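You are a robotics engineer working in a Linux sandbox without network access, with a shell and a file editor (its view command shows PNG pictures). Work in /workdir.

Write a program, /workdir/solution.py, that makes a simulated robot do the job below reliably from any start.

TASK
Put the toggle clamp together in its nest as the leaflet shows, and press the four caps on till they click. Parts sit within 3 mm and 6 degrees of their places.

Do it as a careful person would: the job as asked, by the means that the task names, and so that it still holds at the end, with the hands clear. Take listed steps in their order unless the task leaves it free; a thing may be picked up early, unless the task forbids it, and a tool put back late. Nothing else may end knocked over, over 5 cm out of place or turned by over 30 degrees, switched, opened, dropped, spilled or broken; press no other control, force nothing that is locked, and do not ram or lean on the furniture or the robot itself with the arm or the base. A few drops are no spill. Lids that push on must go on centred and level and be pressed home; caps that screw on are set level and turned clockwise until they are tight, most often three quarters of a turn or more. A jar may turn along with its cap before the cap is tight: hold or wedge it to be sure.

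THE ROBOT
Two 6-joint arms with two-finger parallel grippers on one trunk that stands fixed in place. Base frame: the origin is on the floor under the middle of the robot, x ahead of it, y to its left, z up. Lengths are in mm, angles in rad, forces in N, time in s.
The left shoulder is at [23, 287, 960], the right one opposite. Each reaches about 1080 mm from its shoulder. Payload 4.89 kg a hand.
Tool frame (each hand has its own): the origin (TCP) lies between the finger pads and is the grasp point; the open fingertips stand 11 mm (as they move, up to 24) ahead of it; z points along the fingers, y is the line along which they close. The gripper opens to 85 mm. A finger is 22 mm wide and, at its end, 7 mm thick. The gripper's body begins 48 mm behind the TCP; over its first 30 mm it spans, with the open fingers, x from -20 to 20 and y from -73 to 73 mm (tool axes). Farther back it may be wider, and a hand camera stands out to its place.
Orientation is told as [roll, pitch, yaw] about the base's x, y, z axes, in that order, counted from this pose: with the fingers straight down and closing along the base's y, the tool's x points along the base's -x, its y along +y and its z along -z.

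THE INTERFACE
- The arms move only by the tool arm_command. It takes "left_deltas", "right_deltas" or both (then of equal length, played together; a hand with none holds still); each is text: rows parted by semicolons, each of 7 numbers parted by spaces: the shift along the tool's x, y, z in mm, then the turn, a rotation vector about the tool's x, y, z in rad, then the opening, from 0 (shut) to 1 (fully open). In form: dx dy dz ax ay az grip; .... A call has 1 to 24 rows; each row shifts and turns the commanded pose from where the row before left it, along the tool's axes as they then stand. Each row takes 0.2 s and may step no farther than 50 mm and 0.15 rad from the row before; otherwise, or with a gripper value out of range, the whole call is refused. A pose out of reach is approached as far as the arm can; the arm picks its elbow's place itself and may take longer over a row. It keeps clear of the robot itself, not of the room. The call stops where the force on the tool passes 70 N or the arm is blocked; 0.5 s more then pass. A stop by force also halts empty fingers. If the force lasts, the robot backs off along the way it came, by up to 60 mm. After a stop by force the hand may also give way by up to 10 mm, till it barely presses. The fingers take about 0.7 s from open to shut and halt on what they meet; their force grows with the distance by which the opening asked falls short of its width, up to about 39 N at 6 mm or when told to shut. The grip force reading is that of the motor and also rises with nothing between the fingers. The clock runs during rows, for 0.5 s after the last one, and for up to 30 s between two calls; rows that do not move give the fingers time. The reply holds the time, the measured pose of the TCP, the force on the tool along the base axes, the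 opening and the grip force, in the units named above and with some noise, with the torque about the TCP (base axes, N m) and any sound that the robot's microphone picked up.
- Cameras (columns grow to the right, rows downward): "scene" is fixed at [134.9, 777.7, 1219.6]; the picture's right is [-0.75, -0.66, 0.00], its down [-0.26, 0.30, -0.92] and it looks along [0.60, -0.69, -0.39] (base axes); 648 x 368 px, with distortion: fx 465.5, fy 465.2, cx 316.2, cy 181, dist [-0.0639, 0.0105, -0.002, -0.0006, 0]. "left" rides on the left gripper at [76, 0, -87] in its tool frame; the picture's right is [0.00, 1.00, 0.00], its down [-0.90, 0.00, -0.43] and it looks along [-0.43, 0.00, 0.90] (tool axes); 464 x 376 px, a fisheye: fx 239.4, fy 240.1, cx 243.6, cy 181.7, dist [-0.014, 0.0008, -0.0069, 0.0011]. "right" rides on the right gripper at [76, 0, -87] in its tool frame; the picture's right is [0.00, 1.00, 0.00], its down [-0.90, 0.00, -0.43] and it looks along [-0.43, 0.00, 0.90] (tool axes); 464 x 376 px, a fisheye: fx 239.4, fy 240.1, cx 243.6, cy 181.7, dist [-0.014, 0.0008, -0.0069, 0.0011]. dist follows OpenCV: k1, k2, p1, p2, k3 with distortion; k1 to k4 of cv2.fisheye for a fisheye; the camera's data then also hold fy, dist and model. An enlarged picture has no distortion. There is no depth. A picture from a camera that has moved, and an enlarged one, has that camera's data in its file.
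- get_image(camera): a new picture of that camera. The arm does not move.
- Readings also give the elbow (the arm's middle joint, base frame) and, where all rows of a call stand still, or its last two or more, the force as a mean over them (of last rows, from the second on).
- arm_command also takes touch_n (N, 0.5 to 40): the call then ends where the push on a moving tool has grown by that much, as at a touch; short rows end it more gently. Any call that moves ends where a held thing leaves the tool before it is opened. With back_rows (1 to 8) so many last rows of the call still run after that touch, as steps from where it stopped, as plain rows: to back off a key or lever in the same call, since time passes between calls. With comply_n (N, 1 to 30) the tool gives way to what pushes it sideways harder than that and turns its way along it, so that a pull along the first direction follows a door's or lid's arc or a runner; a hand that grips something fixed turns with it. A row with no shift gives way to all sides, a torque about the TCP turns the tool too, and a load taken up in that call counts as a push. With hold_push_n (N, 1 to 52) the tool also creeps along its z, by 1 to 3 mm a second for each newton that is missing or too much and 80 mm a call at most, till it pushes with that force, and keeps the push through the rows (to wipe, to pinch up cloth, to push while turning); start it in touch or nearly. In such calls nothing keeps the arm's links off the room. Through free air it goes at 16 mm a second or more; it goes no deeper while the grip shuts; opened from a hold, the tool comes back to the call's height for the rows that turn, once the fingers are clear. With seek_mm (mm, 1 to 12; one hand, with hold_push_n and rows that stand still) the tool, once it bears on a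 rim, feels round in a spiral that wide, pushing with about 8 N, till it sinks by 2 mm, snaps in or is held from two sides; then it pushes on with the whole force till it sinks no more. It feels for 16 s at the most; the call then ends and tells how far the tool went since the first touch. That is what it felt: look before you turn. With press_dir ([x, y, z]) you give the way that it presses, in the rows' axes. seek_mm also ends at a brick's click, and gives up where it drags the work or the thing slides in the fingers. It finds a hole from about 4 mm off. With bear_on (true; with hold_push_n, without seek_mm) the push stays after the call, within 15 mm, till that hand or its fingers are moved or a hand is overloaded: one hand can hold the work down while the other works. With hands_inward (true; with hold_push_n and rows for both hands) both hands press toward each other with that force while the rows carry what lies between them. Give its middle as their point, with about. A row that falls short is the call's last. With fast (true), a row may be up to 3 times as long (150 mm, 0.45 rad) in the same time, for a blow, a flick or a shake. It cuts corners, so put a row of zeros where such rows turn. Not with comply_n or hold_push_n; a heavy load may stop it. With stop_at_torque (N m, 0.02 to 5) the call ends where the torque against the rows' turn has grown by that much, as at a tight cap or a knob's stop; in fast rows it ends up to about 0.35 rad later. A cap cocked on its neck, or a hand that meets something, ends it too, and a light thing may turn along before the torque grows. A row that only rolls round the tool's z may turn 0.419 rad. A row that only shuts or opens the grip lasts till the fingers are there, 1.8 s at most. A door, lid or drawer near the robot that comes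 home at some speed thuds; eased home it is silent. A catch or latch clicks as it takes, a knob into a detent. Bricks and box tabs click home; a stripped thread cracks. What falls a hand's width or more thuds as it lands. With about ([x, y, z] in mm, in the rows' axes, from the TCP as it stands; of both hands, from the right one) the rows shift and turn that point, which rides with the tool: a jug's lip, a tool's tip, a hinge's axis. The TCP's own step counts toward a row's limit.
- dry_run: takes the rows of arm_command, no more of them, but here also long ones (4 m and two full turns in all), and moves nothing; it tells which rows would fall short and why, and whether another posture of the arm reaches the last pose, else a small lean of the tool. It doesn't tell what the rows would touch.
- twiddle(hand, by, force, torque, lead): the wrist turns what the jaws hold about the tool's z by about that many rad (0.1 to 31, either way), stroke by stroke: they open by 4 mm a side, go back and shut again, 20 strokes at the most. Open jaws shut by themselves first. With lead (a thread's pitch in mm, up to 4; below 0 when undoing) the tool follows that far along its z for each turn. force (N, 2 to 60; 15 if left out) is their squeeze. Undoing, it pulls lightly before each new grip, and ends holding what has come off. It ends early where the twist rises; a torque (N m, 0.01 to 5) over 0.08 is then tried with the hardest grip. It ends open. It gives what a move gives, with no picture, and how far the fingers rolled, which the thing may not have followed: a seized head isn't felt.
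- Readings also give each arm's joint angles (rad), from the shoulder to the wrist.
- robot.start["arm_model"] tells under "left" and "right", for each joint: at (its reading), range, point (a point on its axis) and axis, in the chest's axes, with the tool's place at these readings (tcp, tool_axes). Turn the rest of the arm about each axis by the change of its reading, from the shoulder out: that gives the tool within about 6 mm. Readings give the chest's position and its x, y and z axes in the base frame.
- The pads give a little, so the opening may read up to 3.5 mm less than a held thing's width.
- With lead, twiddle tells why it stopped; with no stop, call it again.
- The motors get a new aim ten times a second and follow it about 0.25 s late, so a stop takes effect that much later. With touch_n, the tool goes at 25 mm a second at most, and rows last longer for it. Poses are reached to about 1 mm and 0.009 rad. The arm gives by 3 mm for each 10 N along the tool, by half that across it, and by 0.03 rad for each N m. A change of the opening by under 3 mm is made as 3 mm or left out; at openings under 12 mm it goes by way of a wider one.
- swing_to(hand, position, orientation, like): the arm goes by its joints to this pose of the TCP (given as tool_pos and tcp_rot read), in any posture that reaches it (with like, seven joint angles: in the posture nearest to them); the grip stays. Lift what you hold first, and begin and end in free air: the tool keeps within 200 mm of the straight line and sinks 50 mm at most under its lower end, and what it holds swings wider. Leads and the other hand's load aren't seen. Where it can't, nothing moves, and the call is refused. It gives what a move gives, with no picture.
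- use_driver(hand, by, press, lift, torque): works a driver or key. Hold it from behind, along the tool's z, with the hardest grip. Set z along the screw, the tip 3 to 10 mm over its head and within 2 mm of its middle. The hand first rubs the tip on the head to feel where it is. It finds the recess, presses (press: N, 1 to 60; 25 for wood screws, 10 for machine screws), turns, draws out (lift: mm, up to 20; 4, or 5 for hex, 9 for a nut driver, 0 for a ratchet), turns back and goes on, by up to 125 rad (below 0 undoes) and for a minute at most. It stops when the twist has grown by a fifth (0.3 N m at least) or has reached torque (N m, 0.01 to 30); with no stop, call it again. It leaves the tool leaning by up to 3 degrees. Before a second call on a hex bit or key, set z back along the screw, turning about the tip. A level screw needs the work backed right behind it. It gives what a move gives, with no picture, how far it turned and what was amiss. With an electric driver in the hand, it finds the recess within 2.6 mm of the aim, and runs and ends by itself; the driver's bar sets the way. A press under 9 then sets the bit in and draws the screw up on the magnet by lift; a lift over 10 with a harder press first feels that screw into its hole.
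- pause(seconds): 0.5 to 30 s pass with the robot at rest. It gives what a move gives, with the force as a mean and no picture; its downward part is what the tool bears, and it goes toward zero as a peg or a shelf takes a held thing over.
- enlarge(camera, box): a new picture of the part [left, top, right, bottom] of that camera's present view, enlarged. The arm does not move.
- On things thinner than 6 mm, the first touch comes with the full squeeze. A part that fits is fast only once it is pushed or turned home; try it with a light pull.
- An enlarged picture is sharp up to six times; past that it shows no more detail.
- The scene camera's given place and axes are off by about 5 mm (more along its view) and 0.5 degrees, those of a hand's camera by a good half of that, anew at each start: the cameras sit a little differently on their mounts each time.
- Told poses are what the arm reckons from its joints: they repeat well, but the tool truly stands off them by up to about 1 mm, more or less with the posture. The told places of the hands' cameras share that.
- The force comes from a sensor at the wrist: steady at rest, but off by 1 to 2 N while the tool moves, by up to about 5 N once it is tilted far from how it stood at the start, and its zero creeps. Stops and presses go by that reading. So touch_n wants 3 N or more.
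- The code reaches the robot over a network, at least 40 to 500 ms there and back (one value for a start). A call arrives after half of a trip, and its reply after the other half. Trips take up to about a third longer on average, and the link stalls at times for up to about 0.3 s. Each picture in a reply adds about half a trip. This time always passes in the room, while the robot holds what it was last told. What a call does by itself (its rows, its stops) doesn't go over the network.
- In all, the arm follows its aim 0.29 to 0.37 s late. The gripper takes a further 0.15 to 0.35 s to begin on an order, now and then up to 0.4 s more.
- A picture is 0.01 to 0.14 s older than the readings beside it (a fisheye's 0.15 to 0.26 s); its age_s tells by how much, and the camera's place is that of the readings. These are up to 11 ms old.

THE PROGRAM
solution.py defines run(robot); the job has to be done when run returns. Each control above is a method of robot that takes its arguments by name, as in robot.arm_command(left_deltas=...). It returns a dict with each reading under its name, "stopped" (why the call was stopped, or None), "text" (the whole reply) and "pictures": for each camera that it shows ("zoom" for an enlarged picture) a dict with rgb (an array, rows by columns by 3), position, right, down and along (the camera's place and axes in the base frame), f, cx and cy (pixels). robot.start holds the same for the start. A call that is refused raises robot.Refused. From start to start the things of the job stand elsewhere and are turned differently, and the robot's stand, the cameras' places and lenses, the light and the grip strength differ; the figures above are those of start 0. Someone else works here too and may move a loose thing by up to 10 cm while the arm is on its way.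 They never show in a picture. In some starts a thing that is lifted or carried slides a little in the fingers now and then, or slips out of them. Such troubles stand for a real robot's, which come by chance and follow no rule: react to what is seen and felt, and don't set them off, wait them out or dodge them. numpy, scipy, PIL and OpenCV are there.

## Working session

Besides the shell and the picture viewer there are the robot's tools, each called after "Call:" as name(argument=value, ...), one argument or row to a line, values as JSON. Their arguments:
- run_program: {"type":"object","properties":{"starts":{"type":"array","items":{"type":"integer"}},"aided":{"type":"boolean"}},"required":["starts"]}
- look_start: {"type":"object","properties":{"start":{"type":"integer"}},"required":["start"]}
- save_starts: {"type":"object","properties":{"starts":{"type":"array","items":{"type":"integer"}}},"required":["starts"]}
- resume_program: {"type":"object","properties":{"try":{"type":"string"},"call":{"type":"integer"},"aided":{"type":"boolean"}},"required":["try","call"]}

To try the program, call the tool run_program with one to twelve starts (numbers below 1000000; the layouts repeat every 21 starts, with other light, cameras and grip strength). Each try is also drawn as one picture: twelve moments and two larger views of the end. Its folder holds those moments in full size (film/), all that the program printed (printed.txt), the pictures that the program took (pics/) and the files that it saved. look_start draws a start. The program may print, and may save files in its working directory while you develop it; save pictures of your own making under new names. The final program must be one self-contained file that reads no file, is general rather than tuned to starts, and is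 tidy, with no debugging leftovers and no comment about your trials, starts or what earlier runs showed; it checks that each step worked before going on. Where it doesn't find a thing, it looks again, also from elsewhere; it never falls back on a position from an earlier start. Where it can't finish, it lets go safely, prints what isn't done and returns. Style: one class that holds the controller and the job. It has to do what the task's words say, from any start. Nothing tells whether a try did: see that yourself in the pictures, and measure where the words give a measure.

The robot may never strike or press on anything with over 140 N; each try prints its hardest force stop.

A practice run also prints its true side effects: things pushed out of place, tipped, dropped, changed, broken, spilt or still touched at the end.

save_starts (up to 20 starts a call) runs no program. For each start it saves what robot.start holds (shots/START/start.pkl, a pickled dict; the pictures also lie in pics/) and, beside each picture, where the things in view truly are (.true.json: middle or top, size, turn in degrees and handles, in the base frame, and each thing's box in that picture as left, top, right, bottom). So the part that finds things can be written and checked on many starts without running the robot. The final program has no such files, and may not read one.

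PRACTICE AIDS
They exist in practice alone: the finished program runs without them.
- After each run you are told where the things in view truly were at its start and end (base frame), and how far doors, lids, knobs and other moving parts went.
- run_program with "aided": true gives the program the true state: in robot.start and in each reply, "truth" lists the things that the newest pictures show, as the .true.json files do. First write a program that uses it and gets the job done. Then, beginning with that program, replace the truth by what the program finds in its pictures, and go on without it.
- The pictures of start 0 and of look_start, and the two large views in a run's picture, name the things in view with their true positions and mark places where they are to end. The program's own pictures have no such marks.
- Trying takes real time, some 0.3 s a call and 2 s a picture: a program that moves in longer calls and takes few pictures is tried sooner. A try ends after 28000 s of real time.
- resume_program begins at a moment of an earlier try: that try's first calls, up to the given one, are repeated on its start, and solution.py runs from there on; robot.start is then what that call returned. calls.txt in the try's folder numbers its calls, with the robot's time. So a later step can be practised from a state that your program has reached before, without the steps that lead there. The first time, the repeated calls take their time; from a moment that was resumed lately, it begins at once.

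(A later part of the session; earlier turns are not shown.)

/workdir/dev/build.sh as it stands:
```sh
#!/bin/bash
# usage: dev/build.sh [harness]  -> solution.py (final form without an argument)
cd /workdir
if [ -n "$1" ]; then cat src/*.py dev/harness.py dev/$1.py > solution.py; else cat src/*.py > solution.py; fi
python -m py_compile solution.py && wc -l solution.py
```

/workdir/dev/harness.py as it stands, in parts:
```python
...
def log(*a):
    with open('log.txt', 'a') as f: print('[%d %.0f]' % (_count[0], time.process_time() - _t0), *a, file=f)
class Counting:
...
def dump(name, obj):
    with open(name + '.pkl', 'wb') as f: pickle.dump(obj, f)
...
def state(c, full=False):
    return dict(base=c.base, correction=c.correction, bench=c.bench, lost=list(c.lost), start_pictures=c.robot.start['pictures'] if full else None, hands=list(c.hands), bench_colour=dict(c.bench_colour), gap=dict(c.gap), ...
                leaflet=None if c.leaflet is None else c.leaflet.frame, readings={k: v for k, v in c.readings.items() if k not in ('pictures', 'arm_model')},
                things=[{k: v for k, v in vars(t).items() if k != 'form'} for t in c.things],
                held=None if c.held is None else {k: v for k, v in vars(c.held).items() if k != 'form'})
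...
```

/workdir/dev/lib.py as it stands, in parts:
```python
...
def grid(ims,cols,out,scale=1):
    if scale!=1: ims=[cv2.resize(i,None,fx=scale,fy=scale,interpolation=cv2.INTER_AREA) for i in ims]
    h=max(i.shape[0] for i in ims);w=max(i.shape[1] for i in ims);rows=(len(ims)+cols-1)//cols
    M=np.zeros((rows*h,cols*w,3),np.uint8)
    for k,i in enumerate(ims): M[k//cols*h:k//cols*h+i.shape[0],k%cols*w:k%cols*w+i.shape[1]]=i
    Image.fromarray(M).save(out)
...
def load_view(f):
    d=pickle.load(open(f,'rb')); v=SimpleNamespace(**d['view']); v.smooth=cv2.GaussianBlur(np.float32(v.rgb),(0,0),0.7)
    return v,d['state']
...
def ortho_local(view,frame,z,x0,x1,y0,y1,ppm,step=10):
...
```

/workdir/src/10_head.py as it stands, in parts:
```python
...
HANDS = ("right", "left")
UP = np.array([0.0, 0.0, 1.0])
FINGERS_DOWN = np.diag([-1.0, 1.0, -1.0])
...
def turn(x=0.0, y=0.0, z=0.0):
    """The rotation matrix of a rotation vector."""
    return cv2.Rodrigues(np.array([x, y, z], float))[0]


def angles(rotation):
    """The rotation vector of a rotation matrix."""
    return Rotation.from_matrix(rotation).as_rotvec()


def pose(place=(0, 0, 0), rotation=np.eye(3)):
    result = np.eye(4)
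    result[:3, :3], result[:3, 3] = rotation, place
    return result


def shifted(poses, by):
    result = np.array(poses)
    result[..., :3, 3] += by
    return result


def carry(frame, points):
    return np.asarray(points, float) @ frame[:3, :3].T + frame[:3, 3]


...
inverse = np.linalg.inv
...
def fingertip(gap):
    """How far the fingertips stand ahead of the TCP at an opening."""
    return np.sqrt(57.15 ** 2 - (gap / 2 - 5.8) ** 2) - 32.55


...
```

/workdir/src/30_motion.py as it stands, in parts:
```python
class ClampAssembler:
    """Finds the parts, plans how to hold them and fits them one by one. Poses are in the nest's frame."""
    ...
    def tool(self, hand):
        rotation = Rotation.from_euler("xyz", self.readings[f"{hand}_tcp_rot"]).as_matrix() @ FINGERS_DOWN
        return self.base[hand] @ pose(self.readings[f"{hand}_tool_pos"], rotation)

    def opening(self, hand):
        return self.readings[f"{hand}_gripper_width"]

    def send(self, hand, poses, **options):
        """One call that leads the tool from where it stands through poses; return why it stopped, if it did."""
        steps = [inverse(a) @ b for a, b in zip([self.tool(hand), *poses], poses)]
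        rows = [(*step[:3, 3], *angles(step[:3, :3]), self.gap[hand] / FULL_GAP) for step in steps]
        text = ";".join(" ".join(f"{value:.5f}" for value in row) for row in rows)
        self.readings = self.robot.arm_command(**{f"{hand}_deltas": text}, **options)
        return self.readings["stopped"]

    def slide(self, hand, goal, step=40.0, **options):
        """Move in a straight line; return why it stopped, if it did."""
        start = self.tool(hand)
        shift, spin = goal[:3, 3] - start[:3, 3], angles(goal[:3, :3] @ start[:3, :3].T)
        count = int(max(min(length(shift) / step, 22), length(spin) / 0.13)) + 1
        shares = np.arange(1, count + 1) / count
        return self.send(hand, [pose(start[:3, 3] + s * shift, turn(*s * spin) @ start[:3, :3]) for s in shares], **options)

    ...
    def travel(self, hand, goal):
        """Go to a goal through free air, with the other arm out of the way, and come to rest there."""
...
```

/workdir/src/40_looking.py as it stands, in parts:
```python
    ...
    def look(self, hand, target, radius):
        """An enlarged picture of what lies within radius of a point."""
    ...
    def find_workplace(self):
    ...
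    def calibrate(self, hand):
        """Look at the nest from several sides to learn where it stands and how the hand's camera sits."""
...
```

View /tmp/m.png

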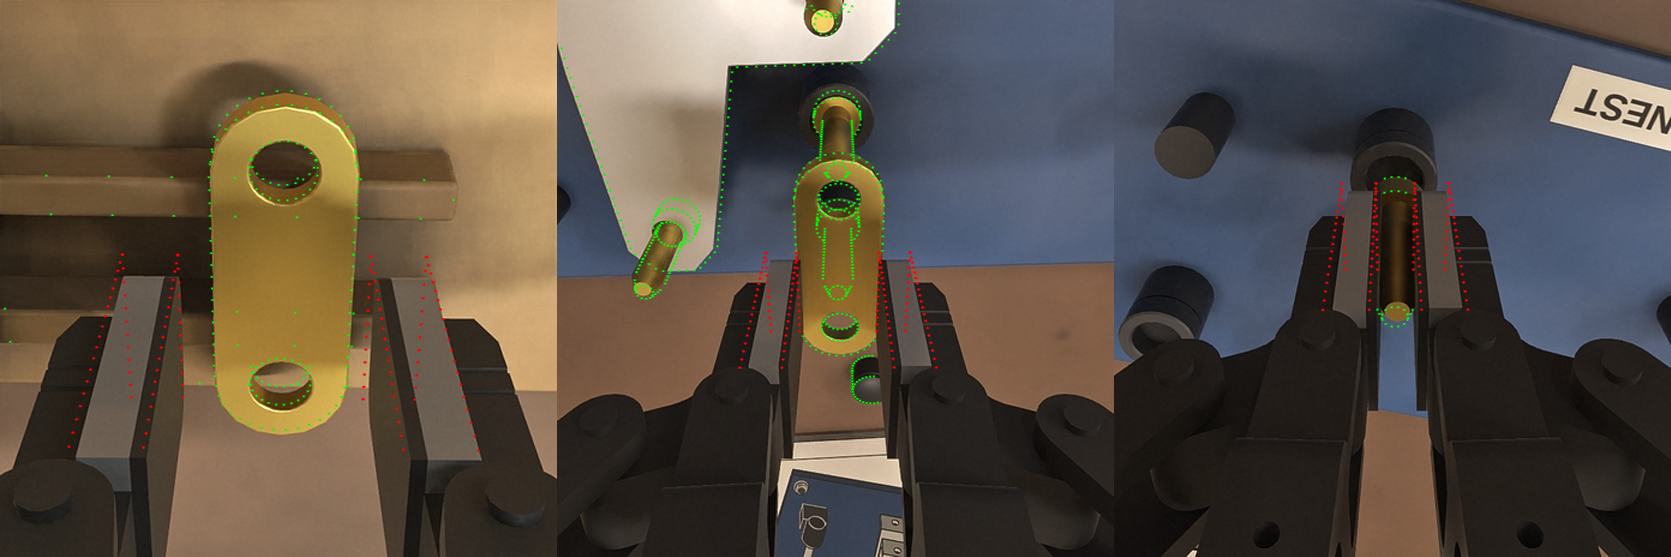

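```bash
cd /workdir; cat > dev/ex2.py <<'EOF'
def run(robot):
    c = ClampAssembler(Counting(robot))
    c.find_workplace()
    for hand in HANDS:
        c.calibrate(hand)
        if hand not in c.hands: continue
        log(hand, 'nest', inverse(c.base[hand])[:3, 3], 'corr', c.correction[hand][:3, 3], 1000 * angles(c.correction[hand][:3, :3]))
        for gap, spot, lev, yaw in ((25, (-20 if hand == 'left' else 85, -28), 0, np.pi / 2), (14, (-20 if hand == 'left' else 85, -28), 0, -0.1), (25, (-30 if hand == 'left' else 85, -62), -8, np.pi / 2)):
            c.gap[hand] = gap
            g = pose((*spot, lev + fingertip(gap)), turn(z=yaw) @ FINGERS_DOWN)
            c.travel(hand, shifted(g, 80 * UP))
            if c.slide(hand, shifted(g, 4 * UP), 5, touch_n=4): log('blocked'); c.slide(hand, shifted(g, 80 * UP)); continue
            errs = []
            if lev == 0:
                for k in range(7):
                    e = inverse(shifted(g, 4 * UP)) @ c.tool(hand); errs.append(np.r_[e[:3, 3], 1000 * angles(e[:3, :3])].round(1))
                    if k in (0, 3):
                        c.readings = c.robot.pause(seconds=2); e = inverse(shifted(g, 4 * UP)) @ c.tool(hand); errs.append(('pause', np.r_[e[:3, 3], 1000 * angles(e[:3, :3])].round(1)))
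                    c.send(hand, [shifted(g, 4 * UP)])
                log('settle', *errs)
            f0 = c.readings[f'{hand}_wrist_force'][2]
            st = c.slide(hand, shifted(g, -5 * UP), 0.5, touch_n=3)
            a = ((c.tool(hand) - g)[2, 3].round(2), round(c.readings[f'{hand}_wrist_force'][2] - f0, 1))
            c.send(hand, [shifted(c.tool(hand), -2 * UP)] * 3)
            log('touch', hand, gap, lev, c.opening(hand), bool(st), a, ((c.tool(hand) - g)[2, 3].round(2), round(c.readings[f'{hand}_wrist_force'][2] - f0, 1)))
            c.slide(hand, shifted(g, 80 * UP))
            if gap == 25 and lev == 0: c.look(hand, carry(c.tool(hand), (0, 0, 10)), 40)
        c.gap[hand] = 85
    dump('final', state(c, True))
EOF
dev/build.sh ex2
```

```text
1558 solution.py
```

Call:
run_program(
  starts=[18,5,2],
)

```text
start 18: the program ran to its end; ended at 209 s after 95 calls; force stops 0; side effects: none; picture: runs/010_start18/film.png
truly, at the start (base frame, mm): pivot pin middle [614.0, -405.0, 758.0], turned -151.0 degrees; pivot pin middle [881.0, -179.0, 758.0], turned 137.0 degrees; pivot pin middle [838.0, 76.0, 766.0], turned 110.0 degrees; pivot pin middle [948.0, -105.0, 758.0], turned 96.0 degrees; lower base cheek middle [816.0, 492.0, 758.0], turned -161.0 degrees; toggle link middle [913.0, -367.0, 760.0], turned -98.0 degrees; bronze bush middle [686.0, -158.0, 746.0], turned -67.0 degrees; upper base cheek middle [867.0, 315.0, 773.0], turned -83.0 degrees; toggle link middle [905.0, -418.0, 760.0], turned -98.0 degrees; bronze bush middle [713.0, -219.0, 746.0], turned -86.0 degrees; clamp arm middle [656.0, 115.0, 746.0], turned -155.0 degrees; clamp handle middle [662.0, -331.0, 749.0], turned -165.0 degrees; clamp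 spindle middle [642.0, 335.0, 748.0], turned 8.0 degrees; push cap middle [644.0, -151.0, 746.0], turned 1.0 degrees; push cap middle [696.0, 20.0, 746.0], turned -175.0 degrees; push cap middle [917.0, -296.0, 754.0], turned -103.0 degrees
truly, at the end (base frame, mm): pivot pin middle [614.0, -405.0, 758.0], turned -151.0 degrees; pivot pin middle [881.0, -179.0, 758.0], turned 137.0 degrees; pivot pin middle [838.0, 76.0, 766.0], turned 110.0 degrees; pivot pin middle [948.0, -105.0, 758.0], turned 96.0 degrees; lower base cheek middle [816.0, 492.0, 758.0], turned -161.0 degrees; toggle link middle [913.0, -367.0, 760.0], turned -98.0 degrees; bronze bush middle [686.0, -158.0, 746.0], turned -67.0 degrees; upper base cheek middle [867.0, 315.0, 773.0], turned -83.0 degrees; toggle link middle [905.0, -418.0, 760.0], turned -98.0 degrees; bronze bush middle [713.0, -219.0, 746.0], turned -86.0 degrees; clamp arm middle [656.0, 115.0, 746.0], turned -155.0 degrees; clamp handle middle [662.0, -331.0, 749.0], turned -165.0 degrees; clamp spindle middle [642.0, 335.0, 748.0], turned 8.0 degrees; push cap middle [644.0, -151.0, 746.0], turned 1.0 degrees; push cap middle [696.0, 20.0, 746.0], turned -175.0 degrees; push cap middle [917.0, -296.0, 754.0], turned -103.0 degrees

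start 5: the program ran to its end; ended at 106 s after 47 calls; force stops 0; side effects: none; picture: runs/010_start5/film.png
truly, at the start (base frame, mm): pivot pin middle [508.0, -718.0, 758.0], turned -140.0 degrees; pivot pin middle [458.0, -582.0, 758.0], turned -117.0 degrees; pivot pin middle [237.0, -868.0, 758.0], turned -135.0 degrees; pivot pin middle [455.0, -427.0, 758.0], turned 20.0 degrees; lower base cheek middle [631.0, -371.0, 742.0], turned -176.0 degrees; toggle link middle [407.0, -830.0, 760.0], turned -128.0 degrees; bronze bush middle [562.0, -431.0, 746.0], turned -88.0 degrees; upper base cheek middle [854.0, -407.0, 773.0], turned -137.0 degrees; toggle link middle [375.0, -871.0, 760.0], turned -128.0 degrees; bronze bush middle [597.0, -535.0, 754.0], turned 10.0 degrees; clamp arm middle [904.0, -151.0, 746.0], turned 160.0 degrees; clamp handle middle [315.0, -588.0, 749.0], turned -151.0 degrees; clamp spindle middle [840.0, -256.0, 748.0], turned -39.0 degrees; push cap middle [510.0, -436.0, 746.0], turned -87.0 degrees; push cap middle [475.0, -491.0, 746.0], turned -165.0 degrees; push cap middle [491.0, -667.0, 746.0], turned -86.0 degrees
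truly, at the end (base frame, mm): pivot pin middle [508.0, -718.0, 758.0], turned -140.0 degrees; pivot pin middle [458.0, -582.0, 758.0], turned -117.0 degrees; pivot pin middle [237.0, -868.0, 758.0], turned -135.0 degrees; pivot pin middle [455.0, -427.0, 758.0], turned 20.0 degrees; lower base cheek middle [631.0, -371.0, 742.0], turned -176.0 degrees; toggle link middle [407.0, -830.0, 760.0], turned -128.0 degrees; bronze bush middle [562.0, -431.0, 746.0], turned -88.0 degrees; upper base cheek middle [854.0, -407.0, 773.0], turned -137.0 degrees; toggle link middle [375.0, -871.0, 760.0], turned -128.0 degrees; bronze bush middle [597.0, -535.0, 754.0], turned 10.0 degrees; clamp arm middle [904.0, -151.0, 746.0], turned 160.0 degrees; clamp handle middle [315.0, -588.0, 749.0], turned -151.0 degrees; clamp spindle middle [840.0, -256.0, 748.0], turned -39.0 degrees; push cap middle [510.0, -436.0, 746.0], turned -87.0 degrees; push cap middle [475.0, -491.0, 746.0], turned -165.0 degrees; push cap middle [491.0, -667.0, 746.0], turned -86.0 degrees

start 2: the program ran to its end; ended at 195 s after 95 calls; force stops 0; side effects: none; picture: runs/010_start2/film.png
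truly, at the start (base frame, mm): pivot pin middle [932.0, -46.0, 758.0], turned -173.0 degrees; pivot pin middle [821.0, -440.0, 758.0], turned 91.0 degrees; pivot pin middle [660.0, -406.0, 758.0], turned -35.0 degrees; pivot pin middle [925.0, -103.0, 758.0], turned -76.0 degrees; lower base cheek middle [774.0, 300.0, 742.0], turned 4.0 degrees; toggle link middle [893.0, -328.0, 760.0], turned -90.0 degrees; bronze bush middle [743.0, -218.0, 747.0], turned 89.0 degrees; upper base cheek middle [890.0, 281.0, 773.0], turned -88.0 degrees; toggle link middle [893.0, -380.0, 760.0], turned -90.0 degrees; bronze bush middle [842.0, -170.0, 746.0], turned -70.0 degrees; clamp arm middle [610.0, 295.0, 746.0], turned 106.0 degrees; clamp handle middle [662.0, -19.0, 749.0], turned -158.0 degrees; clamp spindle middle [688.0, 359.0, 748.0], turned -6.0 degrees; push cap middle [659.0, -140.0, 746.0], turned 128.0 degrees; push cap middle [993.0, -283.0, 746.0], turned -101.0 degrees; push cap middle [701.0, -121.0, 746.0], turned 75.0 degrees
truly, at the end (base frame, mm): pivot pin middle [932.0, -46.0, 758.0], turned -173.0 degrees; pivot pin middle [821.0, -440.0, 758.0], turned 91.0 degrees; pivot pin middle [660.0, -406.0, 758.0], turned -35.0 degrees; pivot pin middle [925.0, -103.0, 758.0], turned -76.0 degrees; lower base cheek middle [774.0, 300.0, 742.0], turned 4.0 degrees; toggle link middle [893.0, -328.0, 760.0], turned -90.0 degrees; bronze bush middle [743.0, -218.0, 747.0], turned 89.0 degrees; upper base cheek middle [890.0, 281.0, 773.0], turned -88.0 degrees; toggle link middle [893.0, -380.0, 760.0], turned -90.0 degrees; bronze bush middle [842.0, -170.0, 746.0], turned -70.0 degrees; clamp arm middle [610.0, 295.0, 746.0], turned 106.0 degrees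; clamp handle middle [662.0, -19.0, 749.0], turned -158.0 degrees; clamp spindle middle [688.0, 359.0, 748.0], turned -6.0 degrees; push cap middle [659.0, -140.0, 746.0], turned 128.0 degrees; push cap middle [993.0, -283.0, 746.0], turned -101.0 degrees; push cap middle [701.0, -121.0, 746.0], turned 75.0 degrees
```

```bash
cd /workdir; for s in 18 5 2; do grep -E "nest|touch (l|r)|blocked" runs/010_start$s/log.txt | sed 's/np.float64//g; s/  */ /g'; done; grep settle runs/010_start18/log.txt | sed 's/array//g; s/  */ /g; s/,//g; s/\[ /[/g' | head -3;  grep settle runs/010_start5/log.txt | sed 's/array//g; s/  */ /g; s/,//g; s/\[ /[/g'
```

```text
[13 19] right nest [789.09 19.7 747.6 ] corr [-0.38 2.63 -2.74] [-9.63 -3.13 -7.32]
[26 19] touch right 25 0 25.2 True ((0.1), 1.9) ((-0.0), 5.3)
[41 19] touch right 14 0 14.4 True ((0.11), 0.4) ((0.11), 4.1)
[46 19] touch right 25 -8 25.2 True ((0.2), 0.2) ((0.1), 3.9)
[61 23] left nest [788.11 20.1 748.24] corr [-1.81 1.08 -2.11] [ 0.39 -0.97 4.67]
[74 23] touch left 25 0 25.2 True ((-0.75), 0.3) ((-0.85), 3.3)
[89 23] touch left 14 0 14.0 True ((-0.83), 0.8) ((-0.83), 3.9)
[94 23] touch left 25 -8 25.2 True ((-0.75), 1.3) ((-0.75), 4.6)
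[13 19] right nest [ 606.49 -506.85 747.19] corr [ 0.04 -0.09 0.84] [-3.7 -0.62 0.49]
[26 19] touch right 25 0 24.9 True ((0.3), 0.6) ((0.3), 5.3)
[41 19] touch right 14 0 14.1 True ((0.42), 0.1) ((0.42), 4.8)
[46 19] touch right 25 -8 24.9 True ((0.3), 1.7) ((0.3), 5.7)
[13 19] right nest [787.95 20.48 748.47] corr [-0.28 1.77 -1.26] [ 0.43 -0.42 0.09]
[26 19] touch right 25 0 25.2 True ((-1.08), 0.5) ((-1.08), 4.3)
[41 19] touch right 14 0 14.5 True ((-0.86), 1.2) ((-0.86), 4.6)
[46 19] touch right 25 -8 25.2 True ((-0.88), 0.3) ((-0.88), 4.1)
[61 23] left nest [788.25 20.66 747.63] corr [3.49 2.79 0.62] [-0.1 -5.27 0.59]
[74 23] touch left 25 0 25.2 True ((-0.14), 0.9) ((-0.14), 3.7)
[89 23] touch left 14 0 14.5 True ((-0.12), 1.6) ((-0.12), 4.5)
[94 23] touch left 25 -8 25.2 True ((0.06), 1.2) ((-0.04), 4.4)
[24 19] settle [-0.6 0.3 0.2 2. 3. 4. ] ('pause' ([-0.7 0.3 0.1 2.  2.  4. ])) [0.4 -0.3 -0.2 2. 2. 4. ] [-0.8 0.5 0.1 -5. -9. -5. ] [0.8 -0.3 0.4 2. 4. -5. ] ('pause' ([0.8 -0.4 0.3 2.  2.  -5. ])) [-0.8 0.3 0.1 2. 2. 4. ] [0.7 -0.5 0.2 2. 2. 4. ] [-0.5 0.3 0.1 -7. 0. -4. ]
[39 19] settle [-0.1 0.4 0.4 -2. 2. -3.8] ('pause' ([-0.3 0.5 0.2 -2.  -2.  0.2])) [-0.3 0.4 0.2 -2. -2. 0.2] [0.6 -0.6 0.1 -2. -2. 0.2] [-0.2 0.2 0.2 7. 0. -1.8] ('pause' ([-0.4 0.4 0.3 7.  0.  0.2])) [0.8 -0.4 -0.8 -1. -2. 0.2] [-0.1 0.4 -0. -4. 9. -1.8] [-0.3 -0.7 0.1 -2. -2. 0.2]
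[72 23] settle [1.1 -0.7 -0.8 2. 2. 1.2] ('pause' ([1.1 -0.6 -0.8 3.  2.  1.2])) [-0.3 -0.1 0.5 -5. -0. 1.2] [-0.2 -0.1 -0.9 3. 2. 1.2] [-0.4 0. 0.7 -5. -2. 0.2] ('pause' ([-0.3 -0.2 0.6 -5.  -2.  0.2])) [0.8 0.1 0.7 4. 0. 1.2] [-0.3 0.8 -0.5 4. 1. 1.2] [-0.1 -0.2 -0.5 -5. -1. 0.2]
[24 19] settle [0.8 0.3 -0.7 -7. 3. 5.2] ('pause' ([0.7 0.2 -0.7 -5.  3.  5.1])) [-1. -0.2 0.4 2. 2. -3.9] [0.5 0. 0.2 2. -0. -3.9] [0.7 0.2 -0.7 -2. -7. 5.1] ('pause' ([0.5 0.2 -0.9 -2.  -7.  5.1])) [-0.1 0.4 0.3 -7. 4. -3.8] [-0.4 -0.6 0.2 2. -0. -3.9] [-0.3 0.3 0.2 2. 0. 5.1]
[39 19] settle [-0.2 0.1 0.6 -2. 3. 1.3] ('pause' ([-0.2 0.3 0.6 -2.  3.  1.3])) [-0.2 0.3 0.6 -2. 3. 1.3] [-0.7 -0.4 -0.6 2. -8. 3.4] [0.6 -0.1 -0.4 -2. 4. -7.7] ('pause' ([0.4 -0.1 0.5 -2.  4.  -7.7])) [0.9 -0.1 -0.6 -2. 3. 0.3] [-0.2 0.5 0.7 5. -2. 1.3] [-0.7 -0.7 -0.6 -2. 3. 1.3]
```

```bash
cd /workdir; export OMP_NUM_THREADS=1 OPENBLAS_NUM_THREADS=1; ls runs/010_start5/v* runs/010_start2/v* | tr '\n' ' '; cat > /tmp/t.py <<'EOF'
exec(open('/workdir/dev/lib.py').read())
ims=[]
for f in ('010_start5/v0029','010_start2/v0029','010_start2/v0077'):
    v,st=load_view(f'/workdir/runs/{f}.pkl')
    # the inner face of the +y pad, in tool x (right) and z (up)
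    for y,F in ((v.gap/2,0),):
        fr=v.tool@pose((0,y,0),turn(x=np.pi/2))
        im=ortho_local(v,fr,0,-16,16,-18,30,10,step=5)
        ims.append(np.uint8(255*(im/255.)**.55))
    fr=v.tool@pose((11,0,0),np.array([[0,0,1],[1,0,0],[0,1,0.]]))
    im=ortho_local(v,fr,0,-2,30,-18,30,10,step=5); ims.append(np.uint8(255*(im/255.)**.55))
    print(v.gap,fingertip(v.gap))
grid(ims,6,'/tmp/m.png')
EOF
python /tmp/t.py
```

```text
runs/010_start2/v0003.pkl runs/010_start2/v0005.pkl runs/010_start2/v0007.pkl runs/010_start2/v0009.pkl runs/010_start2/v0011.pkl runs/010_start2/v0013.pkl runs/010_start2/v0028.pkl runs/010_start2/v0050.pkl runs/010_start2/v0052.pkl runs/010_start2/v0054.pkl runs/010_start2/v0056.pkl runs/010_start2/v0059.pkl runs/010_start2/v0061.pkl runs/010_start2/v0076.pkl runs/010_start5/v0003.pkl runs/010_start5/v0005.pkl runs/010_start5/v0007.pkl runs/010_start5/v0009.pkl runs/010_start5/v0011.pkl runs/010_start5/v0013.pkl runs/010_start5/v0028.pkl Traceback (most recent call last):
  File "/tmp/t.py", line 4, in <module>
    v,st=load_view(f'/workdir/runs/{f}.pkl')
         ~~~~~~~~~^^^^^^^^^^^^^^^^^^^^^^^^^^
  File "<string>", line 36, in load_view
FileNotFoundError: [Errno 2] No such file or directory: '/workdir/runs/010_start5/v0029.pkl'
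```

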